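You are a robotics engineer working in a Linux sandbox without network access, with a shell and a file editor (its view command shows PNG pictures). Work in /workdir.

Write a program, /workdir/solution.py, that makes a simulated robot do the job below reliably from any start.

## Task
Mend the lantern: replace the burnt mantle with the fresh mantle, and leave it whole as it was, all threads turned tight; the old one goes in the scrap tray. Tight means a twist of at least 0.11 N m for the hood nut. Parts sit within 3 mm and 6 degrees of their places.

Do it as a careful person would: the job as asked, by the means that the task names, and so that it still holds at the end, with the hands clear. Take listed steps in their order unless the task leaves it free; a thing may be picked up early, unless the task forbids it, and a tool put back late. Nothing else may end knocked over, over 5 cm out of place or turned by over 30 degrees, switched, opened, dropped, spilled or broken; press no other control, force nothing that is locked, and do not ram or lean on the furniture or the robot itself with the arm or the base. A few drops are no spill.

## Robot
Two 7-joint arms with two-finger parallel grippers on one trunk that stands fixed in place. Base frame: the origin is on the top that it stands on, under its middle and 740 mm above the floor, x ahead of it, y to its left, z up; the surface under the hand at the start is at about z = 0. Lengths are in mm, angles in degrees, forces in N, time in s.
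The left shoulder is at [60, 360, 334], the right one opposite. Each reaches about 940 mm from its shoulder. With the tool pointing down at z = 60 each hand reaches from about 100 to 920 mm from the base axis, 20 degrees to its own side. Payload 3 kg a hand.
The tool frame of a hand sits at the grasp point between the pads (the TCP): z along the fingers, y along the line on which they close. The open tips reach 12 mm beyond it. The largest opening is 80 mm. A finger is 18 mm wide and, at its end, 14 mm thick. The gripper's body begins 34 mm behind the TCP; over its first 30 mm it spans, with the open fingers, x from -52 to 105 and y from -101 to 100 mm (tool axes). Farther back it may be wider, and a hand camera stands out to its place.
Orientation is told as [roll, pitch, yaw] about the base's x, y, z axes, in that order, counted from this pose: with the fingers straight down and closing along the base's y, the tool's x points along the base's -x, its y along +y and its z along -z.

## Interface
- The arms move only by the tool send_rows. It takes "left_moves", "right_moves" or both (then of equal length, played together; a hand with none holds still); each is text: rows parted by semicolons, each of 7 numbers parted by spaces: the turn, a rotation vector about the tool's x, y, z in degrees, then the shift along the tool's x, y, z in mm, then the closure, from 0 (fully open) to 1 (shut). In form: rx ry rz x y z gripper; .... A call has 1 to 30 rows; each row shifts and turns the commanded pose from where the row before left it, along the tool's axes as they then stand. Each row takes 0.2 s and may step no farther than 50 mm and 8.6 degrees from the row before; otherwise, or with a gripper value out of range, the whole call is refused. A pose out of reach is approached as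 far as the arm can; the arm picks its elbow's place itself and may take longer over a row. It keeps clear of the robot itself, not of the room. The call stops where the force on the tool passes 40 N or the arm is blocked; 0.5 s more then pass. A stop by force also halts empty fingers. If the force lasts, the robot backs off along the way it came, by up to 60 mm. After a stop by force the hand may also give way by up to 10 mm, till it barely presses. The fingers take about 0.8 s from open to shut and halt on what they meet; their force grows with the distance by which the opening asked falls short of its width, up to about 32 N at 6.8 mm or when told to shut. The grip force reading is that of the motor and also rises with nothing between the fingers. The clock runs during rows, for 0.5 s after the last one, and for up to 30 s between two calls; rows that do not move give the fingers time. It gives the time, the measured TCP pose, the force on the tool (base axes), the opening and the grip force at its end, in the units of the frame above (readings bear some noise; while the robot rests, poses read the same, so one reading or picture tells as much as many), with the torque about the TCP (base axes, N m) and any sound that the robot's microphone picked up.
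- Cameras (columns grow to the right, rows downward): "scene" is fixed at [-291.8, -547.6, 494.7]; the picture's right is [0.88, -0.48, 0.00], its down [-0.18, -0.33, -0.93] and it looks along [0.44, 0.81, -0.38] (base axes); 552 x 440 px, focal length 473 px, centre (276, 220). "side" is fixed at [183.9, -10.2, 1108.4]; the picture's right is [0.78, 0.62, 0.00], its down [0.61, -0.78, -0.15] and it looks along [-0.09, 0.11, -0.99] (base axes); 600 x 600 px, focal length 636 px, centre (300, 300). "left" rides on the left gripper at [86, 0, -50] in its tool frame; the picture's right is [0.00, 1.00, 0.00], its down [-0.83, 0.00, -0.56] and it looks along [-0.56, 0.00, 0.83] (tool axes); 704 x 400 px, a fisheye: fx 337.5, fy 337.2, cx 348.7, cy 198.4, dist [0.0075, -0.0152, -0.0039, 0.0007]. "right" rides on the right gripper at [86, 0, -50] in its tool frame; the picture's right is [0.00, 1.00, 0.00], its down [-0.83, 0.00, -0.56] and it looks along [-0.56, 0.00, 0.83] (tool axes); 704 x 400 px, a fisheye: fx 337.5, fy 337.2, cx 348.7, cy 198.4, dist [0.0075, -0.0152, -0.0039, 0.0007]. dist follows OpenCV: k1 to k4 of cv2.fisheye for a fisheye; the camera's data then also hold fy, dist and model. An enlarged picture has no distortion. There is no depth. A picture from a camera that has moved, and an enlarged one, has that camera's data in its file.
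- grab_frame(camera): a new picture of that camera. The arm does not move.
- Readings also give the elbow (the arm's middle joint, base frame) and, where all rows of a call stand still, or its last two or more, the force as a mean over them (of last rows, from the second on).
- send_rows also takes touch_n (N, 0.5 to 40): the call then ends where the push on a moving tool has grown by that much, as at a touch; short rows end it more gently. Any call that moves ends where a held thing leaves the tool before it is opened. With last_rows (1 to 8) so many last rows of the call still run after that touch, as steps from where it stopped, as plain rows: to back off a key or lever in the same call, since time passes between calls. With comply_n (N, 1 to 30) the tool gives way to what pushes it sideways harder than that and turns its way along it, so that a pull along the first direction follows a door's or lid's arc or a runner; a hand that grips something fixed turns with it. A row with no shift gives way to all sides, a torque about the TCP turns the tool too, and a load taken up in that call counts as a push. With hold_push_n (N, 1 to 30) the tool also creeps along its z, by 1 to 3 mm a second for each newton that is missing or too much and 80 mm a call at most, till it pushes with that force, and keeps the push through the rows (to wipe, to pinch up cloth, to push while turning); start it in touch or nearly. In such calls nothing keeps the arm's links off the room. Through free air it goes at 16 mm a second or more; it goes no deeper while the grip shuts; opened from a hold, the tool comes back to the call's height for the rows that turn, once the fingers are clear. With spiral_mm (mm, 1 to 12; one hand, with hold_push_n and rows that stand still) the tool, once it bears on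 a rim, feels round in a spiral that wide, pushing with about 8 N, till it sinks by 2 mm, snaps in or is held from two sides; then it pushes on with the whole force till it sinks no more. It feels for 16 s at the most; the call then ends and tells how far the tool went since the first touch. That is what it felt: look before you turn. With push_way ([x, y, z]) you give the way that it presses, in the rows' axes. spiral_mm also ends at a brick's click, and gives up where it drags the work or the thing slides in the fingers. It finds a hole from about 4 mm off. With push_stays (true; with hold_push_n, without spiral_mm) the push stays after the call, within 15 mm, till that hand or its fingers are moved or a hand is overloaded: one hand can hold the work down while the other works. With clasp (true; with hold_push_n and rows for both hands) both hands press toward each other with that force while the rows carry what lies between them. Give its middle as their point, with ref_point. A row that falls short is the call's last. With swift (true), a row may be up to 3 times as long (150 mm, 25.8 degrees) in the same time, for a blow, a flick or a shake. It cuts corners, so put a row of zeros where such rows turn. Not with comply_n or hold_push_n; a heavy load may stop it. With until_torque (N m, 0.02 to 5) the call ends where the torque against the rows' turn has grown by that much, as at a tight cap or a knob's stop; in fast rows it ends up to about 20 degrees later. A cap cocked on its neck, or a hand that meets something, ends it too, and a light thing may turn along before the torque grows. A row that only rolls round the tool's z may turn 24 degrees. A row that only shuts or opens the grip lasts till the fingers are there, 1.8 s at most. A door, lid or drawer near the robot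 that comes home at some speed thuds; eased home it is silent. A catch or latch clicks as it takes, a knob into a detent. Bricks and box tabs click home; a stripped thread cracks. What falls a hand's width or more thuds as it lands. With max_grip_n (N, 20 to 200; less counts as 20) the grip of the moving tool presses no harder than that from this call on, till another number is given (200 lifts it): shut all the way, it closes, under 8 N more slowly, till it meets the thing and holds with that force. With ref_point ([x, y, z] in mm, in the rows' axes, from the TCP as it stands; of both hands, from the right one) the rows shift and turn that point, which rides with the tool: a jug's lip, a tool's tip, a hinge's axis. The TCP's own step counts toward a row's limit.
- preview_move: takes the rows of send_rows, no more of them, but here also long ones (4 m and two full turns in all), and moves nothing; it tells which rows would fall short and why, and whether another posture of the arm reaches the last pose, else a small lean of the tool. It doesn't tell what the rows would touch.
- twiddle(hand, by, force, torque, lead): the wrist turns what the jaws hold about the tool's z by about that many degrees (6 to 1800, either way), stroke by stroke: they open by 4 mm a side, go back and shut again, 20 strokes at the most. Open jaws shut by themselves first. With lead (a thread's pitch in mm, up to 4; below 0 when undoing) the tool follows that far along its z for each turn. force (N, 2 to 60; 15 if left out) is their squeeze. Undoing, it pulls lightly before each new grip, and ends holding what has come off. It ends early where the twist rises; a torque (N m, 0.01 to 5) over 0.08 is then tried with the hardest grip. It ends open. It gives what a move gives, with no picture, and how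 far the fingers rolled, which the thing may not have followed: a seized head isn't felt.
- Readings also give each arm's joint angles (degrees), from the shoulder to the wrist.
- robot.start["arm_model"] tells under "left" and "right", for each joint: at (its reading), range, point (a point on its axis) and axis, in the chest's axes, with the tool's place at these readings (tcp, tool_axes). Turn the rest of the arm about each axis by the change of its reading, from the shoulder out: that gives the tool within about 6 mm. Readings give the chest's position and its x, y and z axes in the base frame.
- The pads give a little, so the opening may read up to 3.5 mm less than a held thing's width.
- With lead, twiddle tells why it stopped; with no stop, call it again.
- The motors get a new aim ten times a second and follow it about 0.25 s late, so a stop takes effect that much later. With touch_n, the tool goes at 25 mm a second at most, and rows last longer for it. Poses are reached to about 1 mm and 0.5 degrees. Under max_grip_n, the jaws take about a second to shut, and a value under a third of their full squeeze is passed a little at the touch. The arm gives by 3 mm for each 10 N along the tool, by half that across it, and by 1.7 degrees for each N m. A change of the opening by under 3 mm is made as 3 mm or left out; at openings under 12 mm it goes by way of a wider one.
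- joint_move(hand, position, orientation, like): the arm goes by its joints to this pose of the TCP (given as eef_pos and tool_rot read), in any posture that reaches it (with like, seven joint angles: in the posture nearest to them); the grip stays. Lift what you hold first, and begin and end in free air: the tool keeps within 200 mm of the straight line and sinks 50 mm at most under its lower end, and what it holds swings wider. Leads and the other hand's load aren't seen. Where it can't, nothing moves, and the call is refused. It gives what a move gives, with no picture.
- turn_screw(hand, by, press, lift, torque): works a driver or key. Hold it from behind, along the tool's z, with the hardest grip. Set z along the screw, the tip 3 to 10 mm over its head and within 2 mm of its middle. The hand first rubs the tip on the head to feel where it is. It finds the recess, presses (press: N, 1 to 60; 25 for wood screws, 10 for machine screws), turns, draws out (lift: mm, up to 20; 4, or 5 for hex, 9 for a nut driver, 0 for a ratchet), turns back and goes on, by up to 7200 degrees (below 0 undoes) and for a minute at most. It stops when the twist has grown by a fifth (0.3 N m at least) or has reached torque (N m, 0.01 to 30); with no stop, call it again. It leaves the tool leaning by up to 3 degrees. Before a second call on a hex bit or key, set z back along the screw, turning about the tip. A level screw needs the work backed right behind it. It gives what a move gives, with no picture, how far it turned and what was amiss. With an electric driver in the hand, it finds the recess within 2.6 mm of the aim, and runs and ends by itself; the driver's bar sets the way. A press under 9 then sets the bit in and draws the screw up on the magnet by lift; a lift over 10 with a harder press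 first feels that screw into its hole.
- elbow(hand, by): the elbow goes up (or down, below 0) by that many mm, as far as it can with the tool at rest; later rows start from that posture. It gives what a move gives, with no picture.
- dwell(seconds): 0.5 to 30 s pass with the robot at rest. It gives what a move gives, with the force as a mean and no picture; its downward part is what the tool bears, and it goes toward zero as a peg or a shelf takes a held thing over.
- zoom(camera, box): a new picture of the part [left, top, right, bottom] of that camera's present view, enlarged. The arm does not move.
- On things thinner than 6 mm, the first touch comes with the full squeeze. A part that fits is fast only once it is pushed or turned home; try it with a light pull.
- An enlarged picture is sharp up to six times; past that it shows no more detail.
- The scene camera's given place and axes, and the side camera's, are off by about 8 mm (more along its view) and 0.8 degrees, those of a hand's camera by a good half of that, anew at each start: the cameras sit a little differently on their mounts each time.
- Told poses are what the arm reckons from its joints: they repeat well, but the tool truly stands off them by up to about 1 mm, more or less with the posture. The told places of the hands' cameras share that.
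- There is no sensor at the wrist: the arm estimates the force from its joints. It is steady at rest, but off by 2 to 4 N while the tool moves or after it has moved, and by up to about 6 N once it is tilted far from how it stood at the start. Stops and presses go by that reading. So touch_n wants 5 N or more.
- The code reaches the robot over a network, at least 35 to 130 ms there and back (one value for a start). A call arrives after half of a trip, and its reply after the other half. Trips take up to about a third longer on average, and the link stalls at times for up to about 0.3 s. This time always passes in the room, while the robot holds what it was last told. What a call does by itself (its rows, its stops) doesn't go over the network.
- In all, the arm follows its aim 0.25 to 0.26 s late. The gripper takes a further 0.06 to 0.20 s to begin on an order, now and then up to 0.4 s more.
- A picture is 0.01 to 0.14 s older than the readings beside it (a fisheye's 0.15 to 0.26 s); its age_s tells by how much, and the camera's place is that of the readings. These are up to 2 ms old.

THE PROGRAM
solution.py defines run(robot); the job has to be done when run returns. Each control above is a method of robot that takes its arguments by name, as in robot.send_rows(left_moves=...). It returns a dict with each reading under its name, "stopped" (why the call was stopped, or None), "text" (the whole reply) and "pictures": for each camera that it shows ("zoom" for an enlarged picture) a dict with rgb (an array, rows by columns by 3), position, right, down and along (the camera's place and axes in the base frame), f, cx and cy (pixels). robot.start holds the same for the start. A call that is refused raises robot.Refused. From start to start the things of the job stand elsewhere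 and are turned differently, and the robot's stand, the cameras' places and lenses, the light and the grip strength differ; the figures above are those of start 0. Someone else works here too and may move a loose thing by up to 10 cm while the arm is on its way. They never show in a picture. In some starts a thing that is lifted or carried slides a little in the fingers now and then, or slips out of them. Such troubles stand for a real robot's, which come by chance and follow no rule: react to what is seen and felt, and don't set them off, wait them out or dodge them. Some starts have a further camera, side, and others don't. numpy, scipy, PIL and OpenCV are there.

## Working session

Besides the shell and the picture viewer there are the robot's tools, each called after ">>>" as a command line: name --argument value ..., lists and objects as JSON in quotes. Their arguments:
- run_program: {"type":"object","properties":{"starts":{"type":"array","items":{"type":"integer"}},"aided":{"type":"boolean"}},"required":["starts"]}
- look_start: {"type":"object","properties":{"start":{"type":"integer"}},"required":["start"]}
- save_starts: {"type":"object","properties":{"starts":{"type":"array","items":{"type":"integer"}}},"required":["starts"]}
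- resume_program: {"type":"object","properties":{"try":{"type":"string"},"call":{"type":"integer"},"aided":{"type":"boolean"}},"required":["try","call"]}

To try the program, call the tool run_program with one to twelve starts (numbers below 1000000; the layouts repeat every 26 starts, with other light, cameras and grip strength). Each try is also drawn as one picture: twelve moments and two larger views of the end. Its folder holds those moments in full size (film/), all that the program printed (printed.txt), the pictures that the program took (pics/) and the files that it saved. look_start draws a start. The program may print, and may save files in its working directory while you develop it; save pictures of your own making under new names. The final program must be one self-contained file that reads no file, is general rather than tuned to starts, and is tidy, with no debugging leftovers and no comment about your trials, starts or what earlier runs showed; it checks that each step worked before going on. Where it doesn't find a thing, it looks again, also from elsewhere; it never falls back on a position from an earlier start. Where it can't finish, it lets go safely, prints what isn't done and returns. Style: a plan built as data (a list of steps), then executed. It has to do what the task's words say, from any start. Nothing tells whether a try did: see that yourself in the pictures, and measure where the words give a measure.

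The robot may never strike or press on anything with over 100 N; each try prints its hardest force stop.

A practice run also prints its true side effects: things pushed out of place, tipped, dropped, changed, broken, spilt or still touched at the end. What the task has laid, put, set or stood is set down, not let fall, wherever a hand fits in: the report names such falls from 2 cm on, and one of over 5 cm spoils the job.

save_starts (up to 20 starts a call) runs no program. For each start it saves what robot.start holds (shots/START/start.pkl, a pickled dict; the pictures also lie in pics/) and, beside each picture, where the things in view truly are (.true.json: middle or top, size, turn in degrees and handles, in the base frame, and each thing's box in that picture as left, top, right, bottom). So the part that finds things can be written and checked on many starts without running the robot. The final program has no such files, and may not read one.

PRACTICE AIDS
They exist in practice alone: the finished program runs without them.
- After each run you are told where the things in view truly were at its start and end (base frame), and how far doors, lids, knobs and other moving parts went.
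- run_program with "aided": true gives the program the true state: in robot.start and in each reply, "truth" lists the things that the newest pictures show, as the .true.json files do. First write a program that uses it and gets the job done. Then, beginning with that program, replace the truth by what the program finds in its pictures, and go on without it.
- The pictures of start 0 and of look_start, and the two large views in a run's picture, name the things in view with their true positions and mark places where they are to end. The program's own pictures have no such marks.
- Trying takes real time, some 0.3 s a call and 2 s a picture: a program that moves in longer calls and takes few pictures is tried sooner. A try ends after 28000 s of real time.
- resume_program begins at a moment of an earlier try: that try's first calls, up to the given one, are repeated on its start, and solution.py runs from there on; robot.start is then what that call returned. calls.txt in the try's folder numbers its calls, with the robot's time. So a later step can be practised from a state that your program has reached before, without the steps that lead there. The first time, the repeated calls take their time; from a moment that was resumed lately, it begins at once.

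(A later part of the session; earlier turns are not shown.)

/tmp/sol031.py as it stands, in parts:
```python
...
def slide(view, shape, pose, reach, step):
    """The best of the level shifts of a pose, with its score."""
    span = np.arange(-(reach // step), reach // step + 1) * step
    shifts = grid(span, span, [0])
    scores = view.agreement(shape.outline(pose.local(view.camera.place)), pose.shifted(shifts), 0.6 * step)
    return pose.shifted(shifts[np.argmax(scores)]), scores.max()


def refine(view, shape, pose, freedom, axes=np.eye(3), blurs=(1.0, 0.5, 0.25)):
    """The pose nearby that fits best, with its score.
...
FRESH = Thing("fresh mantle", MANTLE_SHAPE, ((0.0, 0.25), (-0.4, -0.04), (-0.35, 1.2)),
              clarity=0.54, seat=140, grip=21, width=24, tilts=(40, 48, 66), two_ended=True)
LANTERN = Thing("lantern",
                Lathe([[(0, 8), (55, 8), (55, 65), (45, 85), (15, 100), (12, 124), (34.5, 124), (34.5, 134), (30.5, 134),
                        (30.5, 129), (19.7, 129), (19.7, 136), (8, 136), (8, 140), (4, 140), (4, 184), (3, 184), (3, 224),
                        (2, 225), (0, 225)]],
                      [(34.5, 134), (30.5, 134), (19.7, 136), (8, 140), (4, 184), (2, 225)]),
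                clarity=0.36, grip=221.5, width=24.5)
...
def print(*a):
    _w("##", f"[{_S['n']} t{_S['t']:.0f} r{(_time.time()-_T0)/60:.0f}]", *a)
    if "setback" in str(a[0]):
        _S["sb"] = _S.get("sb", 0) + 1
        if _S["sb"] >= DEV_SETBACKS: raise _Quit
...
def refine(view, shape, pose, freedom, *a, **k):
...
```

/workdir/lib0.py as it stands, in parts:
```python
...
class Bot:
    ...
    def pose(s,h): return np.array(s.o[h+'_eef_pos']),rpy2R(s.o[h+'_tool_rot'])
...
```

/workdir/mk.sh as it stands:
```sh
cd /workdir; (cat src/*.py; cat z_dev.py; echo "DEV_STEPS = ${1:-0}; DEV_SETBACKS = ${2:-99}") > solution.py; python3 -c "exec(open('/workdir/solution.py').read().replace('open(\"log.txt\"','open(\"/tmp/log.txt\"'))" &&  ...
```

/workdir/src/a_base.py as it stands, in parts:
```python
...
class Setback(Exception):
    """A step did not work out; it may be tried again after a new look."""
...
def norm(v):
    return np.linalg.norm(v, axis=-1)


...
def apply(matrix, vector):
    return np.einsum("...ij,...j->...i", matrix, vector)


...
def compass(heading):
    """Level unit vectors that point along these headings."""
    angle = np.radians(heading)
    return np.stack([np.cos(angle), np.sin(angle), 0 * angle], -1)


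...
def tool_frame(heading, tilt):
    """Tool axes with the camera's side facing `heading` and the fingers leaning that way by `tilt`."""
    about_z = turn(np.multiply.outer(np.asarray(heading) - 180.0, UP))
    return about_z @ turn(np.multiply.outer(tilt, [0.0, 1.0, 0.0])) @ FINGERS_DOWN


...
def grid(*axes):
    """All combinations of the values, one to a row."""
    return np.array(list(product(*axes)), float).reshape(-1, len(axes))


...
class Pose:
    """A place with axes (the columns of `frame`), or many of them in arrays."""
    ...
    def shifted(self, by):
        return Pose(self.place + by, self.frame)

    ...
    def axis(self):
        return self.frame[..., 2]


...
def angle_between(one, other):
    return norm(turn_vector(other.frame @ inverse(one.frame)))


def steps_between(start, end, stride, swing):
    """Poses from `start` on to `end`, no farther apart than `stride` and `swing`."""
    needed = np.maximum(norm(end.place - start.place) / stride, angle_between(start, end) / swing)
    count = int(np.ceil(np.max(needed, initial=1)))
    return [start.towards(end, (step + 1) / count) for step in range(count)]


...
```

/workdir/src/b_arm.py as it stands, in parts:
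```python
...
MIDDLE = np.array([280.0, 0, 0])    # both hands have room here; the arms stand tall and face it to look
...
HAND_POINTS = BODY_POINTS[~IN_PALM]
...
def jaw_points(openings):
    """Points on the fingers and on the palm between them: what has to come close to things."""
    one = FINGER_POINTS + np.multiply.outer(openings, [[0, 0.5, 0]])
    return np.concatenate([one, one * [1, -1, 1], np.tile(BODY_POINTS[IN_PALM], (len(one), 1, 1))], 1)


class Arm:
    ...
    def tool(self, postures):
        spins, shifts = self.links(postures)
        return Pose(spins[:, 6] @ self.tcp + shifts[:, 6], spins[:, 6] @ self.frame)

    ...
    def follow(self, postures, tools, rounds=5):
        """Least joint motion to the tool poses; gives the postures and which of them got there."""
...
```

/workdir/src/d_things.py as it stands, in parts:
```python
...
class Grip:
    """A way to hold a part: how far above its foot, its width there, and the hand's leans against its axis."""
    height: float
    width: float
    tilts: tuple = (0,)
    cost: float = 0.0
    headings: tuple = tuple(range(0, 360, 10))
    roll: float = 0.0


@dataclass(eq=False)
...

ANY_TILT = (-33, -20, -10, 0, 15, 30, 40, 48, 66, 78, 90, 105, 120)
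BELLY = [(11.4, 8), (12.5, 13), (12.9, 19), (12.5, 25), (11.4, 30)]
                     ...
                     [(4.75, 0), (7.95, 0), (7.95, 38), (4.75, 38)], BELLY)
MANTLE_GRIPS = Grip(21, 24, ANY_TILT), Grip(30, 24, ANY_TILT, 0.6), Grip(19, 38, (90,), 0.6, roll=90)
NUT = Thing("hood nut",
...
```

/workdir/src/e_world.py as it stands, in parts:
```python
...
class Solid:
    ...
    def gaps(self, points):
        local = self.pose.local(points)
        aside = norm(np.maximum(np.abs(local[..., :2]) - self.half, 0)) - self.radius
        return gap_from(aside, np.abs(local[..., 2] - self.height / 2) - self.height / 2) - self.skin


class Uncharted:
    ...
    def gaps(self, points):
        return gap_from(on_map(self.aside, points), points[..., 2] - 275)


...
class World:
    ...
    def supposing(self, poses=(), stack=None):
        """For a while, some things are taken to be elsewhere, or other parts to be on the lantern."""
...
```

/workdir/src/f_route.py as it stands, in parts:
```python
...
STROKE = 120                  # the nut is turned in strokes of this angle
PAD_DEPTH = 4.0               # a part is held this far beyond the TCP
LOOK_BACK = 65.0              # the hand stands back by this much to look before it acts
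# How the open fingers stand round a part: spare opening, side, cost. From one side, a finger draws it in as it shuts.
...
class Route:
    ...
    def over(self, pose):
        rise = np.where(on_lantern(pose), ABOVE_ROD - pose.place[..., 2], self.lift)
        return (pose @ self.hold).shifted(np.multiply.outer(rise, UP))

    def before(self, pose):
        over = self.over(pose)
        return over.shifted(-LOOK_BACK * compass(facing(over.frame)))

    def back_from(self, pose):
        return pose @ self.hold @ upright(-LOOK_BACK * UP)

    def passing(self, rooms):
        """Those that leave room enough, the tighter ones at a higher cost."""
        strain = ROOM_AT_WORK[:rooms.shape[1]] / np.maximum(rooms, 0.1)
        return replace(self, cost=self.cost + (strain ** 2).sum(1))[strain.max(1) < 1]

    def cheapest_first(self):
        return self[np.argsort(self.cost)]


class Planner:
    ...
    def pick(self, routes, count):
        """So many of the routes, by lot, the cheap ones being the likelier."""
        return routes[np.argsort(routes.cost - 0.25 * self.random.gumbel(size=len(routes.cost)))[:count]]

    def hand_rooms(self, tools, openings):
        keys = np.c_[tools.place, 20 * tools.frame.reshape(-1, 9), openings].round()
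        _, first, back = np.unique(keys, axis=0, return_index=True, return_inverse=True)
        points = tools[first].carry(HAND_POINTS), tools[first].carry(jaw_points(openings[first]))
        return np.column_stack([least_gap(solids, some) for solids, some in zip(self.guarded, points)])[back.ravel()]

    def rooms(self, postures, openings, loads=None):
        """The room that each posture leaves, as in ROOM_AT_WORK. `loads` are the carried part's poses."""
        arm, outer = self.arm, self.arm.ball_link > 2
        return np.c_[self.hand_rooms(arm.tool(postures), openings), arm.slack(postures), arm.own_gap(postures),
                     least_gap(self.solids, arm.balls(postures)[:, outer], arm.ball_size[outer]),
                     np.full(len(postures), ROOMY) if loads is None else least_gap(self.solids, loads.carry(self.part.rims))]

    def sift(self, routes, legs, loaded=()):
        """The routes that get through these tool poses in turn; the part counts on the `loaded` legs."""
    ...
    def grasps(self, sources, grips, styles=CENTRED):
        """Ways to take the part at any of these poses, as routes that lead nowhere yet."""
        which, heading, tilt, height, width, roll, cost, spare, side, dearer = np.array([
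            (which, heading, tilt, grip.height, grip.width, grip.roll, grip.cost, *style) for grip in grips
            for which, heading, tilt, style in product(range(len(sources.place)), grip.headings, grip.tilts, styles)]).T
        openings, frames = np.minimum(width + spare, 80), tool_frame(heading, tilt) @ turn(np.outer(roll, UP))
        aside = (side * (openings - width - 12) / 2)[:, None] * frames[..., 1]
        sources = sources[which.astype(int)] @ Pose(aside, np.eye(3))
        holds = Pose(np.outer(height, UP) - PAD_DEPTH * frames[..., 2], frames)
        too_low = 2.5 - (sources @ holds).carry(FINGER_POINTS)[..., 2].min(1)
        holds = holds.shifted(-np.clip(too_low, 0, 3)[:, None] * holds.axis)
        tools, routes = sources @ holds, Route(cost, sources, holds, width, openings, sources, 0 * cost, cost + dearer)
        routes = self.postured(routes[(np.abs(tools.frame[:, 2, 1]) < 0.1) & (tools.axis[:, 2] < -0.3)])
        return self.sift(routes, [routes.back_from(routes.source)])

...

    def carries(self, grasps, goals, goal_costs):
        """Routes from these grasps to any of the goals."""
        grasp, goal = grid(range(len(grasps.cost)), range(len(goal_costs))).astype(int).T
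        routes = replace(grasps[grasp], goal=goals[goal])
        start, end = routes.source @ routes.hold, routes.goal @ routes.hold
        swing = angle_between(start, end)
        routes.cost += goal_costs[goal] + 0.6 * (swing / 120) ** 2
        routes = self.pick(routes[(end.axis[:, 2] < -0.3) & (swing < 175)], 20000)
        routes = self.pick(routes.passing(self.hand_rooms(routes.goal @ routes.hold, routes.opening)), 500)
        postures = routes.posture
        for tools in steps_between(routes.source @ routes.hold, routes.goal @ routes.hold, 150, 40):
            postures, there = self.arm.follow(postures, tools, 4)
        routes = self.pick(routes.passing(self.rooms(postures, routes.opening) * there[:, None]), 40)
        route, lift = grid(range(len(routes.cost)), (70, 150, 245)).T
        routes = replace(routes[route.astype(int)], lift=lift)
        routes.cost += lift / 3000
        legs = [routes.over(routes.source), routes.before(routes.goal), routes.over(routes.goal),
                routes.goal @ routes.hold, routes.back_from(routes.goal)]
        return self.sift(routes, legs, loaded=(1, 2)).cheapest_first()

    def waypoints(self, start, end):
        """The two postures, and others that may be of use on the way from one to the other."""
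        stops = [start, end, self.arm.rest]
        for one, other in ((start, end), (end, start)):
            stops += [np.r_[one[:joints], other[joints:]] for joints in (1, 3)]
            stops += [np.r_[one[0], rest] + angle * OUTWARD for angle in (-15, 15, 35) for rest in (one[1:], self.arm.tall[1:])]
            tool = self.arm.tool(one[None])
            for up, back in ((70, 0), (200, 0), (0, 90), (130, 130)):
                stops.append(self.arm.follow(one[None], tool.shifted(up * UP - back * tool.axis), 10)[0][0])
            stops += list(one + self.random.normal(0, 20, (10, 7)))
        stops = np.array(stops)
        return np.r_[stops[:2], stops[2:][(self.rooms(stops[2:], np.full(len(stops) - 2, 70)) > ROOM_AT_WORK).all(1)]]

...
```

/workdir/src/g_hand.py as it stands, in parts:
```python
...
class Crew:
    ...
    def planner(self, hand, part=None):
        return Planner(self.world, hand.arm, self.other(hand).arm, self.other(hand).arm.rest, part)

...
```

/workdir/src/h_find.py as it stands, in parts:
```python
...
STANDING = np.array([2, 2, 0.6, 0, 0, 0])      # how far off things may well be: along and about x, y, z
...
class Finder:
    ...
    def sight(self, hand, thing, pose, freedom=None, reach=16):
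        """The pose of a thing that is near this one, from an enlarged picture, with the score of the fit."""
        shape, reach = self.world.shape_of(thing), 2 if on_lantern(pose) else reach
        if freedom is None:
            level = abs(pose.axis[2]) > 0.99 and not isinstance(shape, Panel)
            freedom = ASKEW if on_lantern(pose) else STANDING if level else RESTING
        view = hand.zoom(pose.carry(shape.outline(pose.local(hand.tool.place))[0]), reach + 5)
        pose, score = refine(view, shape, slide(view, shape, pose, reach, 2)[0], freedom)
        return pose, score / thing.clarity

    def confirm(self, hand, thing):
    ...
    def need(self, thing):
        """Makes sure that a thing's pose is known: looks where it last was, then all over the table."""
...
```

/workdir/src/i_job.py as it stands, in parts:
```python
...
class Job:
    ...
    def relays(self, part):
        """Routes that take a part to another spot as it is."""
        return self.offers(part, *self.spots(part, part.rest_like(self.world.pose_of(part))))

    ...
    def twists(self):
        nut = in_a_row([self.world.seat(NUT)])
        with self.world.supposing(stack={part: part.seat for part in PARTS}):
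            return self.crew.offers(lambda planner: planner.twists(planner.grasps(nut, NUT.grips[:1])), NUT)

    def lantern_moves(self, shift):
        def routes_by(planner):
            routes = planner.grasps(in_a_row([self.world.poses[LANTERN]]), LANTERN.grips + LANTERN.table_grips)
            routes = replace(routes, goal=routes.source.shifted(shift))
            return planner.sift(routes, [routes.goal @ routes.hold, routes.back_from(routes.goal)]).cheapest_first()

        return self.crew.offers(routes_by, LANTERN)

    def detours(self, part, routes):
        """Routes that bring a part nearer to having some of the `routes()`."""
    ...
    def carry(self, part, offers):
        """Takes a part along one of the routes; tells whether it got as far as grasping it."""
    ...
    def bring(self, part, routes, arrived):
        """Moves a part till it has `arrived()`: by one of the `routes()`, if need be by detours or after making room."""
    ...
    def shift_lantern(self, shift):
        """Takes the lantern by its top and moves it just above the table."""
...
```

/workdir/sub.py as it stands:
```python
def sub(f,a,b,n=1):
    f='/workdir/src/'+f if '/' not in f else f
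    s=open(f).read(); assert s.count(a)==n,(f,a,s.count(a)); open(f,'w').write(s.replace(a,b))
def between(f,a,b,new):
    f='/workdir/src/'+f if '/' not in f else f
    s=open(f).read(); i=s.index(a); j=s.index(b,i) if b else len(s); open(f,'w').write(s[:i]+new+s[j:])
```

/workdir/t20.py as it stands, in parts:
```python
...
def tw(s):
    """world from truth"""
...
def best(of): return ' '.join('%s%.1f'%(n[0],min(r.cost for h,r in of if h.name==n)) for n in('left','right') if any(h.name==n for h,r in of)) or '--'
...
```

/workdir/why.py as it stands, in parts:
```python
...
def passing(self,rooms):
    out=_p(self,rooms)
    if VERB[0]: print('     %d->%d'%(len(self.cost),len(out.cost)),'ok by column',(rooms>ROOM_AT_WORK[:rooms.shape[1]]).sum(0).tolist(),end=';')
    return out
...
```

View /tmp/v.png

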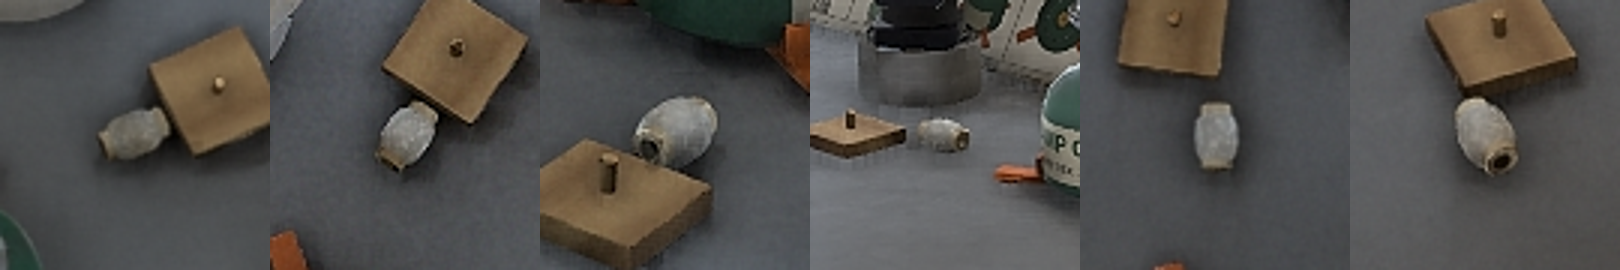

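```bash
cd /workdir && cat > e.py <<'EOF'
from sub import *
sub('d_things.py','    roll: float = 0.0\n','    roll: float = 0.0\n    depth: float = 4.0        # how far beyond the TCP the part is held\n')
between('d_things.py','ANY_TILT =','\n','ANY_TILT = (*range(-35, 64, 7), 75, 90, 105, 120)')
between('d_things.py','MANTLE_GRIPS =','\n','''MANTLE_GRIPS = (Grip(21, 24, ANY_TILT), Grip(27, 24, ANY_TILT, 0.4), Grip(33, 24, ANY_TILT, 0.9, tuple(range(0, 360, 5))),
                Grip(19, 38, (90,), 0.6, roll=90), Grip(19, 38, (90,), 1.2, roll=90, depth=13.5))''')
between('f_route.py','PAD_DEPTH =','LOOK_BACK','')
sub('f_route.py','which, heading, tilt, height, width, roll, cost, spare','which, heading, tilt, height, width, roll, depth, cost, spare')
sub('f_route.py','grip.roll, grip.cost,','grip.roll, grip.depth, grip.cost,')
sub('f_route.py','PAD_DEPTH * frames','depth[:, None] * frames')
sub('f_route.py','(70, 150, 245)).T','(30, 70, 150, 245)).T')
sub('f_route.py','routes.cost += lift / 3000','routes.cost += np.abs(lift - 70) / 500')
EOF
python3 e.py; export OMP_NUM_THREADS=1 OPENBLAS_NUM_THREADS=1; (timeout 560 python3 t33.py 1 0 26 52 4 7 > /tmp/a.txt 2>&1 &  timeout 560 python3 t33.py 1 2 28 54 16 19 22 > /tmp/b.txt 2>&1; wait); cat /tmp/a.txt /tmp/b.txt
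```

```text
0 SHIFT110,0 fresh:l6.5>410,-90 [151s] 151s
0 SHIFT110,0 fresh:l6.6>440,-60 [148s] 148s
0 SHIFT110,0 fresh:l6.7>440,-120 [159s] 159s
4 SHIFT30,-25 fresh:r5.5>410,210 [35s] 35s
2 FAIL there is no room to work in 17s
2 FAIL there is no room to work in 19s
2 FAIL there is no room to work in 17s
16 SHIFT-6,-39 SHIFT-40,0 fresh:r2.7>350,60 [214s] 214s
19 fresh:l3.6>299,16 [8s] 8s
22 SHIFT37,13 SHIFT37,13 fresh:l2.3>320,-270 [62s] 62s
```

```bash
cd /workdir && cat > e.py <<'EOF'
from sub import *
between('f_route.py','    def carries(self','    def waypoints','''    def carries(self, grasps, goals, goal_costs):
        """Routes from these grasps to any of the goals."""
        grasp, lift = grid(range(len(grasps.cost)), LIFTS).T
        routes = replace(grasps[grasp.astype(int)], lift=lift)
        routes.cost += np.abs(lift - 70) / 400
        routes = self.pick(self.sift(routes, [routes.over(routes.source)]), 120)
        route, goal = grid(range(len(routes.cost)), range(len(goal_costs))).astype(int).T
        routes = replace(routes[route], goal=goals[goal])
        start, end = routes.source @ routes.hold, routes.goal @ routes.hold
        swing = angle_between(start, end)
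        routes.cost += goal_costs[goal] + 0.6 * (swing / 120) ** 2
        routes = self.pick(routes[(end.axis[:, 2] < -0.3) & (swing < 175)], 12000)
        routes = self.pick(routes.passing(self.hand_rooms(routes.goal @ routes.hold, routes.opening)), 700)
        postures = routes.posture
        for tools in steps_between(routes.source @ routes.hold, routes.goal @ routes.hold, 150, 40):
            postures, there = self.arm.follow(postures, tools, 4)
        routes = self.pick(routes.passing(self.rooms(postures, routes.opening) * there[:, None]), 200)
        legs = [routes.over(routes.source), routes.before(routes.goal), routes.over(routes.goal),
                routes.goal @ routes.hold, routes.back_from(routes.goal)]
        return self.sift(routes, legs, loaded=(1, 2)).cheapest_first()

''')
sub('f_route.py','LOOK_BACK =','LIFTS = (30, 70, 150, 245)    # heights at which a part may be carried over the table\nLOOK_BACK =')
EOF
python3 e.py; cat > t34.py <<'EOF'
from t32 import *
import t32; t32.SIDE=0
for s,sh in ((2,(103,-37,0)),(2,(140,-51,0))):
    job=tw(s); w=job.world
    w.poses[LANTERN]=w.poses[LANTERN].shifted(np.array(sh)); t=time.time()
    VERB[0]=1; print(best(job.relays(FRESH)),time.time()-t); VERB[0]=0
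    P=job.crew.planner(job.crew.hands[0],FRESH); src=w.poses[FRESH]
    for h in (335,155):
      for t in (-20,0,20,40):
        fr=tool_frame(h,t); tool=Pose(src.place+src.axis*19-13.5*fr[:,2],fr); H=tool.carry(HAND_POINTS); J=tool.carry(jaw_points(np.array([45.]))[0])
        print(h,t,min((round(x.gaps(H).min()),i) for i,x in enumerate(P.guarded[0])),min((round(x.gaps(J).min(),1),i) for i,x in enumerate(P.guarded[1])),end=' | ')
    print()
print([(i,x.pose.place.round().tolist(),x.radius,x.height) for i,x in enumerate(P.solids) if 12<i<27])
EOF
python3 t34.py 2>&1 | sed 's/  */ /g;s/\. / /g;s/ok by column//g'
```

```text
 824->3  [25, 232]; 9->6  [9, 9, 6, 9, 9, 9]; 6->0  [0, 0, 0, 0, 0, 0]; 0->0  [0, 0, 0, 0, 0, 0]; 0->0  [0, 0]; 0->0  [0, 0, 0, 0, 0, 0]; 0->0  [0, 0, 0, 0, 0, 0]; 824->3  [25, 232]; 30->0  [30, 30, 30, 30, 0, 30]; 0->0  [0, 0, 0, 0, 0, 0]; 0->0  [0, 0, 0, 0, 0, 0]; 0->0  [0, 0]; 0->0  [0, 0, 0, 0, 0, 0]; 0->0  [0, 0, 0, 0, 0, 0];-- 0.7550468444824219
335 -20 (11, 25) (np.float64(-0.8), 23) | 335 0 (12, 58) (np.float64(2.4), 23) | 335 20 (-15, 58) (np.float64(-0.8), 23) | 335 40 (-51, 59) (np.float64(-1.0), 23) | 155 -20 (-63, 58) (np.float64(-0.8), 23) | 155 0 (-44, 58) (np.float64(2.4), 23) | 155 20 (-13, 59) (np.float64(-0.8), 23) | 155 40 (-6, 16) (np.float64(-1.0), 23) | 
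 824->3  [32, 232]; 9->6  [9, 9, 6, 9, 9, 9]; 6->0  [0, 0, 0, 0, 0, 0]; 0->0  [0, 0, 0, 0, 0, 0]; 0->0  [0, 0]; 0->0  [0, 0, 0, 0, 0, 0]; 0->0  [0, 0, 0, 0, 0, 0]; 824->3  [32, 232]; 30->0  [30, 30, 30, 30, 0, 30]; 0->0  [0, 0, 0, 0, 0, 0]; 0->0  [0, 0, 0, 0, 0, 0]; 0->0  [0, 0]; 0->0  [0, 0, 0, 0, 0, 0]; 0->0  [0, 0, 0, 0, 0, 0];-- 0.6807653903961182
335 -20 (11, 25) (np.float64(-0.8), 23) | 335 0 (12, 58) (np.float64(2.4), 23) | 335 20 (-15, 58) (np.float64(-0.8), 23) | 335 40 (-51, 59) (np.float64(-1.0), 23) | 155 -20 (-63, 58) (np.float64(-0.8), 23) | 155 0 (-44, 58) (np.float64(2.4), 23) | 155 20 (-13, 59) (np.float64(-0.8), 23) | 155 40 (24, 59) (np.float64(-1.0), 23) | 
[(13, [1552.0, 150.0, 0.0], 0, 3000), (14, [330.0, 99.0, 0.0], 99, 10), (15, [330.0, 99.0, 0.0], 56, 75), (16, [330.0, 99.0, 0.0], 50, 124), (17, [330.0, 99.0, 0.0], 35, 134), (18, [330.0, 99.0, 0.0], 4, 225), (19, [187.0, 9.0, 0.0], 3, 30), (20, [177.0, -95.0, 0.0], 3, 30), (21, [140.0, -39.0, 0.0], 3, 30), (22, [224.0, -47.0, 0.0], 3, 30), (23, [224.0, 347.0, 0.0], 1, 12), (24, [224.0, 347.0, 0.0], 5, 27), (25, [447.0, 420.0, -42.0], 0, 305), (26, [330.0, 99.0, 140.0], np.float64(12.9), np.float64(38.0))]
```

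```bash
cd /workdir && cat > e.py <<'EOF'
from sub import *
between('d_things.py','    depth: float = 4.0','\n','    at: tuple = (0, 4)        # the tool\'s x and z at which the part is held')
sub('d_things.py','Grip(19, 38, (90,), 1.2, roll=90, depth=13.5))','*(Grip(19, 38, (90,), 1.2, roll=90, at=(x, 14)) for x in (-9, 9)))')
sub('f_route.py','roll, depth, cost, spare','roll, x, z, cost, spare')
sub('f_route.py','grip.depth,','*grip.at,')
sub('f_route.py','depth[:, None] * frames[..., 2]','apply(frames, np.c_[x, 0 * x, z])')
EOF
python3 e.py; export OMP_NUM_THREADS=1 OPENBLAS_NUM_THREADS=1; (timeout 560 python3 t33.py 1 0 26 4 7 > /tmp/a.txt 2>&1 &  timeout 560 python3 t33.py 1 2 28 54 16 19 22 > /tmp/b.txt 2>&1; wait); cat /tmp/a.txt /tmp/b.txt
```

```text
0 SHIFT30,-25 fresh:r6.7>380,120 [45s] 45s
0 SHIFT30,-25 SHIFT37,-13 SHIFT37,-13 fresh:r5.3>80,150 [91s] 91s
4 SHIFT20,-34 fresh:r6.0>410,300 [41s] 41s
7 SHIFT114,-96 [81s] 81s
2 SHIFT-30,-25 fresh:r5.5>389,43 [24s] 24s
2 SHIFT-30,-25 fresh:r5.3>389,43 [25s] 25s
2 SHIFT-30,-25 fresh:r5.3>389,43 [24s] 24s
16 SHIFT-6,-39 fresh:r3.8>380,0 [87s] 87s
19 fresh:l3.5>269,16 [8s] 8s
22 SHIFT37,13 fresh:l4.7>320,-270 [31s] 31s
```

```bash
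cd /workdir && cat > e.py <<'EOF'
from sub import *
between('i_job.py','    def bring(self','    def shift_lantern','''    def bring(self, part, routes, arrived, directly=True):
        """Moves a part till it has `arrived()`: by one of the `routes()`, if need be by detours or after making room."""
        def moves():
            return directly and routes() or self.detours(part, routes)

        for _ in range(8):
            self.finder.need(part)
            if arrived():
                return
            try:
                self.carry(part, moves() or moves())
            except NoWay:
                self.make_room(moves)
        raise Setback(f"the {part.name} does not get to its place")

    def make_room(self, moves):
        """Shifts the lantern to a place at which there are easy `moves()` and the nut can be turned."""
        world, home, choices = self.world, self.world.poses[LANTERN], []
        shifts = np.concatenate([length * compass(np.arange(0, 360, 20)) for length in (40, 80, 125)])
        for shift in sorted(filter(world.lantern_can_shift, shifts), key=lambda shift: norm(home.place + shift - MIDDLE)):
            with world.supposing({LANTERN: home.shifted(shift)}):
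                offers = self.twists() and moves()
            if offers and self.lantern_moves(shift):
                choices.append((offers[0][1].cost + norm(shift) / 200, shift))
                if choices[-1][0] < 2 + 0.7 * len(choices):
                    break
        if not choices:
            raise Setback("there is no room to work in")
        self.shift_lantern(min(choices, key=lambda choice: choice[0])[1])

''')
between('i_job.py','''        for _ in range(6):
            self.finder.need(FRESH)''','    def unscrew','''        if not self.twists():
            self.make_room(self.twists)
        self.bring(FRESH, routes, routes, directly=False)

''')
EOF
python3 e.py; export OMP_NUM_THREADS=1 OPENBLAS_NUM_THREADS=1; (timeout 570 python3 t33.py 0 0 4 7 9 12 > /tmp/a.txt 2>&1 &  timeout 570 python3 t33.py 0 2 16 19 22 8 18 > /tmp/b.txt 2>&1; wait); cat /tmp/a.txt /tmp/b.txt
```

```text
0 SHIFT117,-42 fresh:r5.8>80,150 [199s] twl0.4 r0.4 hood :l2.4>410,-240 hood:l2.8>320,-210 guard:l2.4>440,-120 globe:r3.0>350,-330 burnt:l2.7>184,-165 fresh:r2.0 globe:l1.2 guard:l1.1 hood:l0.9 hood :l0.9 twl0.4 r0.4 SHIFT-117,42 226s
4 SHIFT61,-51 fresh:r2.4>410,240 [54s] twl0.7 r0.4 hood :l3.6>230,-150 hood:l4.1>590,420 guard:l3.5>260,390 globe:l2.8>320,-120 burnt:l3.6>380,480 burnt:l2.9>440,420 burnt:l1.8>93,-116 fresh:l2.0 globe:l1.9 guard:l1.8 hood:l1.2 hood :l1.4 twl0.7 r0.4 SHIFT-61,51 126s
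7 SHIFT117,42 [146s] twl1.5 r0.3 hood :r2.2>410,60 hood:r2.6>380,-30 guard:r2.9>470,-120 globe:l3.3>350,-150 burnt:l2.2>219,-89 fresh:r2.6 globe:l1.2 guard:r1.4 hood:r0.9 hood :r1.1 twl1.5 r0.3 SHIFT-117,-42 178s
9 SHIFT117,42 [5s] twl0.3 r1.6 hood :l2.1>410,60 hood:l2.5>320,90 guard:l2.7>320,210 globe:l2.5>410,150 burnt:r2.6>147,1 fresh:r2.2 globe:l1.0 guard:l1.1 hood:l1.3 hood :l1.1 twl0.3 r1.6 SHIFT-117,-42 36s
2 SHIFT-30,-25 fresh:r5.4>366,20 [39s] twr0.4 hood :r2.9>410,-210 hood:r3.8>410,-330 guard:r3.1>290,-240 globe:r3.5>290,-390 burnt:l2.8>179,-64 fresh:r3.1 globe:r1.6 guard:r1.2 hood:r2.1 hood :r1.4 twr0.4 SHIFT30,25 67s
16 SHIFT-30,-25 fresh:r3.3>350,90 [188s] twr0.4 hood :r2.6>380,-150 hood:r3.1>410,-240 guard:r3.0>410,-60 globe:l3.2>230,-330 burnt:l2.3>181,-77 fresh:l1.9 globe:l1.2 guard:r1.2 hood:r1.5 hood :r1.4 twr0.4 SHIFT30,25 216s
19 fresh:l3.5>269,16 [8s] twr0.3 hood :r2.4>500,60 hood:r2.6>410,0 guard:r3.0>200,-120 globe:l3.4>500,150 burnt:r2.3>415,292 fresh:l2.2>310,-76 fresh:r3.4 globe:r1.0 guard:r1.2 hood:r0.9 hood :r0.9 twr0.3 41s
22 SHIFT117,42 [32s] twl0.4 r0.6 hood :l2.2>410,150 hood:l2.6>380,-240 guard:r2.7>320,120 globe:l2.8>410,240 burnt:r3.3>166,113 fresh:l2.6 globe:l1.0 guard:l1.2 hood:l0.9 hood :r1.1 twl0.4 r0.6 SHIFT-117,-42 65s
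8 [3s] twl2.7 hood :l4.8>350,30 hood:l4.8>320,-120 guard:l2.9>350,150 globe:l2.4>260,-30 burnt:r2.4>181,106 fresh:l1.2 globe:l1.0 guard:l1.1 hood:l1.6>320,-240 hood:l2.1 hood :l3.0 twl2.7 43s
18 fresh:r3.7>380,90 [14s] twr0.4 hood :r2.5>410,-150 hood:r3.1>320,-90 guard:r3.2>290,-270 globe:r3.1>380,-330 burnt:l2.3>155,-63 fresh:r1.8 globe:r1.3 guard:r1.2 hood:r1.6 hood :r1.1 twr0.4 44s
```

```bash
cd /workdir && cat > e.py <<'EOF'
from sub import *
sub('h_find.py','''        pose, score = refine(view, shape, slide(view, shape, pose, reach, 2)[0], freedom)
        return pose, score / thing.clarity
''','''        guesses = [(pose, 1)]
        if thing.tipping and freedom is STANDING:
            guesses.append((pose @ thing.reversed, 0.85 if pose.axis[2] > 0 else 1))
        fits = [(refine(view, shape, slide(view, shape, guess, reach, 2)[0], freedom), odds) for guess, odds in guesses]
        (pose, score), _ = max(fits, key=lambda fit: fit[0][1] * fit[1])
        return pose, score / thing.clarity
''')
EOF
python3 e.py && ./mk.sh 0 6 && sed -n '/def offers/,/def take(/p' src/i_job.py | head -70
```

```text
ok
    def offers(self, part, goals, costs):
        source = self.world.pose_of(part)
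        sources = in_a_row([source, source @ part.reversed][:1 + (part.two_ended and part.rest_like(source) > 0)])
        by_the_rod = on_lantern(source) or on_lantern(goals).any()
        ways = (part.grips, CENTRED) if by_the_rod else (part.grips + part.table_grips, CENTRED + ONE_SIDED)
        return self.crew.offers(lambda planner: planner.carries(planner.grasps(sources, *ways), goals, costs), part)

    def relays(self, part):
        """Routes that take a part to another spot as it is."""
        return self.offers(part, *self.spots(part, part.rest_like(self.world.pose_of(part))))

    def turnovers(self, part):
        """Routes that set a part on its edge, so that it settles nearer to upright."""
        (grip, lean), sources = part.tipping, self.world.pose_of(part) @ turned_round(AS_IT_IS, 10)
        goals = self.spots(part, lean, (0, 6))
        return self.crew.offers(lambda planner: planner.carries(planner.grasps(sources, [grip]), *goals), part)

    def twists(self):
        nut = in_a_row([self.world.seat(NUT)])
        with self.world.supposing(stack={part: part.seat for part in PARTS}):
            return self.crew.offers(lambda planner: planner.twists(planner.grasps(nut, NUT.grips[:1])), NUT)

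    def lantern_moves(self, shift):
        def routes_by(planner):
            routes = planner.grasps(in_a_row([self.world.poses[LANTERN]]), LANTERN.grips + LANTERN.table_grips)
            routes = replace(routes, goal=routes.source.shifted(shift))
            return planner.sift(routes, [routes.goal @ routes.hold, routes.back_from(routes.goal)]).cheapest_first()

        return self.crew.offers(routes_by, LANTERN)

    def detours(self, part, routes):
        """Routes that bring a part nearer to having some of the `routes()`."""
        if part.tipping and part.rest_like(self.world.pose_of(part)) > 90:
            return self.turnovers(part) or self.relays(part)
        for hand, route in self.relays(part)[:4]:
            with self.world.supposing({part: route.goal}):
                if routes():
                    return [(hand, route)]
        return []

    # ------------------------------------------------------------------------ carrying

    def take(self, part, offers, moves):
```

>>> run_program --starts '[0,2,4,7,9,12,16,19,22,11,18,23]' --aided true

```text
start 0: the program ran to its end; ended at 654 s after 235 calls; force stops 0; side effects: lan base was pushed out of place; picture: runs/036_start0/film.png
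truly, at the start (base frame, mm): fresh mantle middle [82.0, 239.0, 19.0], turned 140.0 degrees; lantern globe middle [190.0, 50.0, 157.0], turned -90.0 degrees; globe guard middle [190.0, 50.0, 158.0], turned -90.0 degrees; lantern hood middle [190.0, 50.0, 198.0], turned -90.0 degrees; hood nut middle [190.0, 50.0, 216.0], turned -90.0 degrees; burnt mantle middle [190.0, 50.0, 159.0], turned -90.0 degrees; scrap tray inside top [176.0, -145.0, 4.0], turned -67.0 degrees; leaflet middle [403.0, 430.0, 133.0], turned -77.0 degrees
truly, at the end (base frame, mm): fresh mantle middle [82.0, 239.0, 19.0], turned 140.0 degrees; globe guard middle [306.0, -12.0, 158.0], turned -96.0 degrees; lantern hood middle [306.0, -12.0, 198.0], turned -96.0 degrees; hood nut middle [306.0, -12.0, 216.0], turned -95.0 degrees; scrap tray inside top [176.0, -145.0, 4.0], turned -67.0 degrees; mantle block middle [180.0, 250.0, 13.0], turned -90.0 degrees; lantern base middle [325.0, -14.0, 113.0], turned -96.0 degrees; scrap tray middle [176.0, -145.0, 15.0], turned -67.0 degrees; leaflet middle [403.0, 430.0, 133.0], turned -77.0 degrees
setbacks 6 ## [235 t654 r36]   setback: the right arm stopped: out of reach

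start 2: the program ran to its end; ended at 1538 s after 1166 calls; force stops 1, the hardest at 46 N; side effects: none; picture: runs/036_start2/film.png
truly, at the start (base frame, mm): fresh mantle middle [205.0, 295.0, 12.0], turned -25.0 degrees; lantern globe middle [190.0, 150.0, 157.0], turned -90.0 degrees; globe guard middle [190.0, 150.0, 158.0], turned -90.0 degrees; lantern hood middle [190.0, 150.0, 198.0], turned -90.0 degrees; hood nut middle [190.0, 150.0, 216.0], turned -90.0 degrees; burnt mantle middle [190.0, 150.0, 159.0], turned -90.0 degrees; scrap tray inside top [182.0, -43.0, 4.0], turned -96.0 degrees; leaflet middle [473.0, 413.0, 133.0], turned -105.0 degrees; mantle block middle [224.0, 347.0, 13.0], turned -114.0 degrees
truly, at the end (base frame, mm): fresh mantle middle [187.0, 142.0, 159.0], turned -155.0 degrees; lantern globe middle [188.0, 143.0, 157.0], turned -98.0 degrees; globe guard middle [188.0, 142.0, 158.0], turned -101.0 degrees; lantern hood middle [188.0, 142.0, 198.0], turned -100.0 degrees; hood nut middle [188.0, 142.0, 216.0], turned 46.0 degrees; scrap tray inside top [182.0, -43.0, 4.0], turned -96.0 degrees
setbacks 3 ## [1166 t1538 r51] the lantern is mended

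start 4: the program ran to its end; ended at 681 s after 479 calls; force stops 0; side effects: lan base was pushed out of place; picture: runs/036_start4/film.png
truly, at the start (base frame, mm): fresh mantle middle [124.0, 184.0, 19.0], turned 54.0 degrees; lantern globe middle [170.0, 113.0, 157.0], turned -135.0 degrees; globe guard middle [170.0, 113.0, 158.0], turned -135.0 degrees; lantern hood middle [170.0, 113.0, 198.0], turned -135.0 degrees; hood nut middle [170.0, 113.0, 216.0], turned -135.0 degrees; burnt mantle middle [170.0, 113.0, 159.0], turned -135.0 degrees; scrap tray inside top [93.0, -116.0, 4.0], turned -145.0 degrees; leaflet middle [549.0, 77.0, 133.0], turned -132.0 degrees
truly, at the end (base frame, mm): fresh mantle middle [124.0, 184.0, 19.0], turned 54.0 degrees; lantern globe middle [229.0, 8.0, 157.0], turned -135.0 degrees; globe guard middle [229.0, 9.0, 158.0], turned -135.0 degrees; lantern hood middle [230.0, 8.0, 198.0], turned -135.0 degrees; hood nut middle [116.0, -99.0, 11.0], turned -58.0 degrees; burnt mantle middle [229.0, 8.0, 159.0], turned -136.0 degrees; scrap tray inside top [93.0, -116.0, 4.0], turned -145.0 degrees; scrap tray middle [93.0, -116.0, 15.0], turned -145.0 degrees; lantern base middle [243.0, -5.0, 113.0], turned -135.0 degrees; mantle block middle [304.0, 262.0, 13.0], turned -135.0 degrees
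  return _methods._mean(a, axis=axis, dtype=dtype,
  ret = um.true_divide(
setbacks 6 ## [479 t681 r31]   setback: the right arm finds no way to its rest

start 7: the program ran to its end; ended at 1007 s after 682 calls; force stops 0; side effects: none; picture: runs/036_start7/film.png
truly, at the start (base frame, mm): fresh mantle middle [90.0, 174.0, 19.0], turned -29.0 degrees; lantern globe middle [190.0, 150.0, 157.0], turned -90.0 degrees; globe guard middle [190.0, 150.0, 158.0], turned -90.0 degrees; lantern hood middle [190.0, 150.0, 198.0], turned -90.0 degrees; hood nut middle [190.0, 150.0, 216.0], turned -90.0 degrees; burnt mantle middle [190.0, 150.0, 159.0], turned -90.0 degrees; scrap tray inside top [207.0, -72.0, 4.0], turned -54.0 degrees; leaflet middle [458.0, 515.0, 133.0], turned -97.0 degrees
truly, at the end (base frame, mm): fresh mantle middle [194.0, 156.0, 159.0], turned -82.0 degrees; lantern globe middle [194.0, 156.0, 157.0], turned -90.0 degrees; globe guard middle [194.0, 156.0, 158.0], turned -92.0 degrees; lantern hood middle [194.0, 156.0, 198.0], turned -93.0 degrees; hood nut middle [194.0, 155.0, 216.0], turned 67.0 degrees; scrap tray inside top [207.0, -72.0, 4.0], turned -54.0 degrees
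setbacks 0 ## [682 t1007 r38] the lantern is mended

start 9: the program ran to its end; ended at 1069 s after 717 calls; force stops 0; side effects: lan base was pushed out of place; picture: runs/036_start9/film.png
truly, at the start (base frame, mm): fresh mantle middle [228.0, -469.0, 19.0], turned 72.0 degrees; lantern globe middle [160.0, -200.0, 157.0], turned 90.0 degrees; globe guard middle [160.0, -200.0, 158.0], turned 90.0 degrees; lantern hood middle [160.0, -200.0, 198.0], turned 90.0 degrees; hood nut middle [160.0, -200.0, 216.0], turned 90.0 degrees; burnt mantle middle [160.0, -200.0, 159.0], turned 90.0 degrees; scrap tray inside top [136.0, 2.0, 4.0], turned 88.0 degrees
truly, at the end (base frame, mm): fresh mantle middle [258.0, -114.0, 159.0], turned 87.0 degrees; lantern globe middle [259.0, -114.0, 157.0], turned 74.0 degrees; globe guard middle [259.0, -113.0, 158.0], turned 94.0 degrees; lantern hood middle [259.0, -114.0, 198.0], turned 89.0 degrees; hood nut middle [258.0, -114.0, 216.0], turned -91.0 degrees; burnt mantle middle [136.0, 25.0, 23.0], turned 92.0 degrees; scrap tray inside top [136.0, 2.0, 4.0], turned 88.0 degrees; lantern base middle [239.0, -115.0, 113.0], turned 91.0 degrees; scrap tray middle [136.0, 2.0, 15.0], turned 88.0 degrees; mantle block middle [170.0, -400.0, 13.0], turned 90.0 degrees
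setbacks 6 ## [717 t1068 r36]   setback: the lantern is not back in its place

start 12: the program ran to its end; ended at 869 s after 460 calls; force stops 0; side effects: none; picture: runs/036_start12/film.png
truly, at the start (base frame, mm): fresh mantle middle [153.0, 254.0, 19.0], turned -5.0 degrees; lantern globe middle [140.0, 0.0, 157.0], turned -90.0 degrees; globe guard middle [140.0, 0.0, 158.0], turned -90.0 degrees; lantern hood middle [140.0, 0.0, 198.0], turned -90.0 degrees; hood nut middle [140.0, 0.0, 216.0], turned -90.0 degrees; burnt mantle middle [140.0, 0.0, 159.0], turned -90.0 degrees; scrap tray inside top [20.0, -195.0, 4.0], turned -110.0 degrees; leaflet middle [552.0, 199.0, 133.0], turned -91.0 degrees
truly, at the end (base frame, mm): fresh mantle middle [153.0, 254.0, 19.0], turned -5.0 degrees; lantern globe middle [350.0, -153.0, 28.0], turned -59.0 degrees; globe guard middle [260.0, -210.0, 29.0], turned -91.0 degrees; lantern hood middle [350.0, -30.0, 11.0], turned -151.0 degrees; hood nut middle [348.0, 119.0, 7.0], turned 98.0 degrees; burnt mantle middle [26.0, -174.0, 23.0], turned -116.0 degrees; scrap tray inside top [19.0, -195.0, 4.0], turned -110.0 degrees; scrap tray middle [19.0, -195.0, 15.0], turned -110.0 degrees; lantern base middle [199.0, 18.0, 113.0], turned -89.0 degrees; mantle block middle [130.0, 200.0, 13.0], turned -90.0 degrees
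setbacks 6 ## [460 t868 r33]   setback: the left arm finds no way to its rest

start 16: the program ran to its end; ended at 1150 s after 758 calls; force stops 0; side effects: none; picture: runs/036_start16/film.png
truly, at the start (base frame, mm): fresh mantle middle [188.0, 304.0, 19.0], turned -175.0 degrees; lantern globe middle [190.0, 150.0, 157.0], turned -90.0 degrees; globe guard middle [190.0, 150.0, 158.0], turned -90.0 degrees; lantern hood middle [190.0, 150.0, 198.0], turned -90.0 degrees; hood nut middle [190.0, 150.0, 216.0], turned -90.0 degrees; burnt mantle middle [190.0, 150.0, 159.0], turned -90.0 degrees; scrap tray inside top [171.0, -72.0, 4.0], turned -119.0 degrees; leaflet middle [445.0, 446.0, 133.0], turned -98.0 degrees
truly, at the end (base frame, mm): fresh mantle middle [179.0, 151.0, 159.0], turned -113.0 degrees; lantern globe middle [179.0, 150.0, 157.0], turned -88.0 degrees; globe guard middle [180.0, 150.0, 158.0], turned -90.0 degrees; lantern hood middle [180.0, 150.0, 198.0], turned -149.0 degrees; hood nut middle [180.0, 151.0, 216.0], turned 87.0 degrees; burnt mantle middle [183.0, -77.0, 23.0], turned -68.0 degrees; scrap tray inside top [171.0, -72.0, 4.0], turned -119.0 degrees
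setbacks 1 ## [758 t1150 r41] the lantern is mended

start 19: the program ran to its end; ended at 1131 s after 782 calls; force stops 0; side effects: none; picture: runs/036_start19/film.png
truly, at the start (base frame, mm): fresh mantle middle [164.0, 35.0, 12.0], turned -34.0 degrees; lantern globe middle [254.0, 170.0, 157.0], turned 45.0 degrees; globe guard middle [254.0, 170.0, 158.0], turned 45.0 degrees; lantern hood middle [254.0, 170.0, 198.0], turned 45.0 degrees; hood nut middle [254.0, 170.0, 216.0], turned 45.0 degrees; burnt mantle middle [254.0, 170.0, 159.0], turned 45.0 degrees; scrap tray inside top [409.0, 302.0, 4.0], turned 34.0 degrees; lantern base middle [241.0, 183.0, 113.0], turned 45.0 degrees
truly, at the end (base frame, mm): fresh mantle middle [257.0, 174.0, 159.0], turned -141.0 degrees; lantern globe middle [257.0, 173.0, 157.0], turned 47.0 degrees; globe guard middle [258.0, 173.0, 158.0], turned 80.0 degrees; lantern hood middle [258.0, 173.0, 198.0], turned 42.0 degrees; hood nut middle [257.0, 173.0, 216.0], turned 106.0 degrees; burnt mantle middle [428.0, 315.0, 23.0], turned 86.0 degrees; scrap tray inside top [409.0, 302.0, 4.0], turned 34.0 degrees
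setbacks 4 ## [782 t1131 r39] the lantern is mended

start 22: the program ran to its end; ended at 771 s after 467 calls; force stops 1, the hardest at 46 N; side effects: lan base was pushed out of place; picture: runs/036_start22/film.png
truly, at the start (base frame, mm): fresh mantle middle [128.0, -215.0, 19.0], turned -42.0 degrees; lantern globe middle [160.0, -100.0, 157.0], turned 90.0 degrees; globe guard middle [160.0, -100.0, 158.0], turned 90.0 degrees; lantern hood middle [160.0, -100.0, 198.0], turned 90.0 degrees; hood nut middle [160.0, -100.0, 216.0], turned 90.0 degrees; burnt mantle middle [160.0, -100.0, 159.0], turned 90.0 degrees; scrap tray inside top [159.0, 93.0, 4.0], turned 70.0 degrees
truly, at the end (base frame, mm): fresh mantle middle [296.0, -55.0, 159.0], turned -124.0 degrees; lantern globe middle [296.0, -55.0, 157.0], turned 78.0 degrees; globe guard middle [353.0, -441.0, 29.0], turned -169.0 degrees; lantern hood middle [380.0, 149.0, 11.0], turned 91.0 degrees; hood nut middle [320.0, 270.0, 7.0], turned -46.0 degrees; burnt mantle middle [167.0, 115.0, 23.0], turned 83.0 degrees; scrap tray inside top [159.0, 93.0, 4.0], turned 70.0 degrees; lantern base middle [277.0, -51.0, 113.0], turned 81.0 degrees; scrap tray middle [159.0, 93.0, 15.0], turned 70.0 degrees; mantle block middle [170.0, -300.0, 13.0], turned 90.0 degrees
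setbacks 6 ## [467 t771 r44]   setback: there is no room to work in

start 11: the program ran to its end; ended at 2411 s after 1818 calls; force stops 1, the hardest at 51 N; side effects: lan base was pushed out of place; lan guard is still touched; picture: runs/036_start11/film.png
truly, at the start (base frame, mm): fresh mantle middle [249.0, 262.0, 19.0], turned -177.0 degrees; lantern globe middle [190.0, 50.0, 157.0], turned -90.0 degrees; globe guard middle [190.0, 50.0, 158.0], turned -90.0 degrees; lantern hood middle [190.0, 50.0, 198.0], turned -90.0 degrees; hood nut middle [190.0, 50.0, 216.0], turned -90.0 degrees; burnt mantle middle [190.0, 50.0, 159.0], turned -90.0 degrees; scrap tray inside top [200.0, -231.0, 4.0], turned -65.0 degrees; leaflet middle [452.0, 374.0, 133.0], turned -98.0 degrees
truly, at the end (base frame, mm): fresh mantle middle [392.0, 11.0, 12.0], turned 139.0 degrees; lantern globe middle [302.0, -128.0, 160.0], turned 71.0 degrees; globe guard middle [-57.0, 577.0, 782.0], turned -155.0 degrees; lantern hood middle [348.0, -331.0, 11.0], turned -118.0 degrees; hood nut middle [410.0, -241.0, 7.0], turned 95.0 degrees; burnt mantle middle [306.0, -122.0, 159.0], turned 112.0 degrees; scrap tray inside top [200.0, -231.0, 4.0], turned -65.0 degrees; scrap tray middle [200.0, -231.0, 15.0], turned -65.0 degrees; lantern base middle [288.0, -117.0, 113.0], turned 77.0 degrees
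setbacks 6 ## [1818 t2395 r88]   setback: the guard was not found

start 18: the program ran to its end; ended at 1098 s after 809 calls; force stops 0; side effects: none; picture: runs/036_start18/film.png
truly, at the start (base frame, mm): fresh mantle middle [299.0, 343.0, 19.0], turned 46.0 degrees; lantern globe middle [240.0, 200.0, 157.0], turned -90.0 degrees; globe guard middle [240.0, 200.0, 158.0], turned -90.0 degrees; lantern hood middle [240.0, 200.0, 198.0], turned -90.0 degrees; hood nut middle [240.0, 200.0, 216.0], turned -90.0 degrees; burnt mantle middle [240.0, 200.0, 159.0], turned -90.0 degrees; scrap tray inside top [143.0, -46.0, 4.0], turned -54.0 degrees; leaflet middle [440.0, 604.0, 133.0], turned -101.0 degrees; mantle block middle [230.0, 400.0, 13.0], turned -90.0 degrees; lantern base middle [259.0, 200.0, 113.0], turned -90.0 degrees
truly, at the end (base frame, mm): fresh mantle middle [240.0, 196.0, 159.0], turned 109.0 degrees; lantern globe middle [240.0, 197.0, 157.0], turned -91.0 degrees; globe guard middle [241.0, 196.0, 158.0], turned -93.0 degrees; lantern hood middle [240.0, 196.0, 198.0], turned -87.0 degrees; hood nut middle [240.0, 197.0, 216.0], turned 79.0 degrees; scrap tray inside top [143.0, -46.0, 4.0], turned -54.0 degrees
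setbacks 1 ## [809 t1098 r37] the lantern is mended

start 23: the program ran to its end; ended at 1133 s after 750 calls; force stops 0; side effects: none; picture: runs/036_start23/film.png
truly, at the start (base frame, mm): fresh mantle middle [153.0, -96.0, 19.0], turned 123.0 degrees; lantern globe middle [240.0, -200.0, 157.0], turned -90.0 degrees; globe guard middle [240.0, -200.0, 158.0], turned -90.0 degrees; lantern hood middle [240.0, -200.0, 198.0], turned -90.0 degrees; hood nut middle [240.0, -200.0, 216.0], turned -90.0 degrees; burnt mantle middle [240.0, -200.0, 159.0], turned -90.0 degrees; scrap tray inside top [305.0, -433.0, 4.0], turned -60.0 degrees; leaflet middle [567.0, 12.0, 133.0], turned -82.0 degrees; scrap tray middle [305.0, -433.0, 15.0], turned -60.0 degrees
truly, at the end (base frame, mm): fresh mantle middle [245.0, -194.0, 159.0], turned 142.0 degrees; lantern globe middle [245.0, -195.0, 157.0], turned -90.0 degrees; globe guard middle [245.0, -195.0, 158.0], turned -96.0 degrees; lantern hood middle [245.0, -195.0, 198.0], turned -95.0 degrees; hood nut middle [245.0, -195.0, 216.0], turned 22.0 degrees; burnt mantle middle [316.0, -452.0, 23.0], turned -105.0 degrees; scrap tray inside top [305.0, -433.0, 4.0], turned -60.0 degrees
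setbacks 1 ## [750 t1133 r39] the lantern is mended
```

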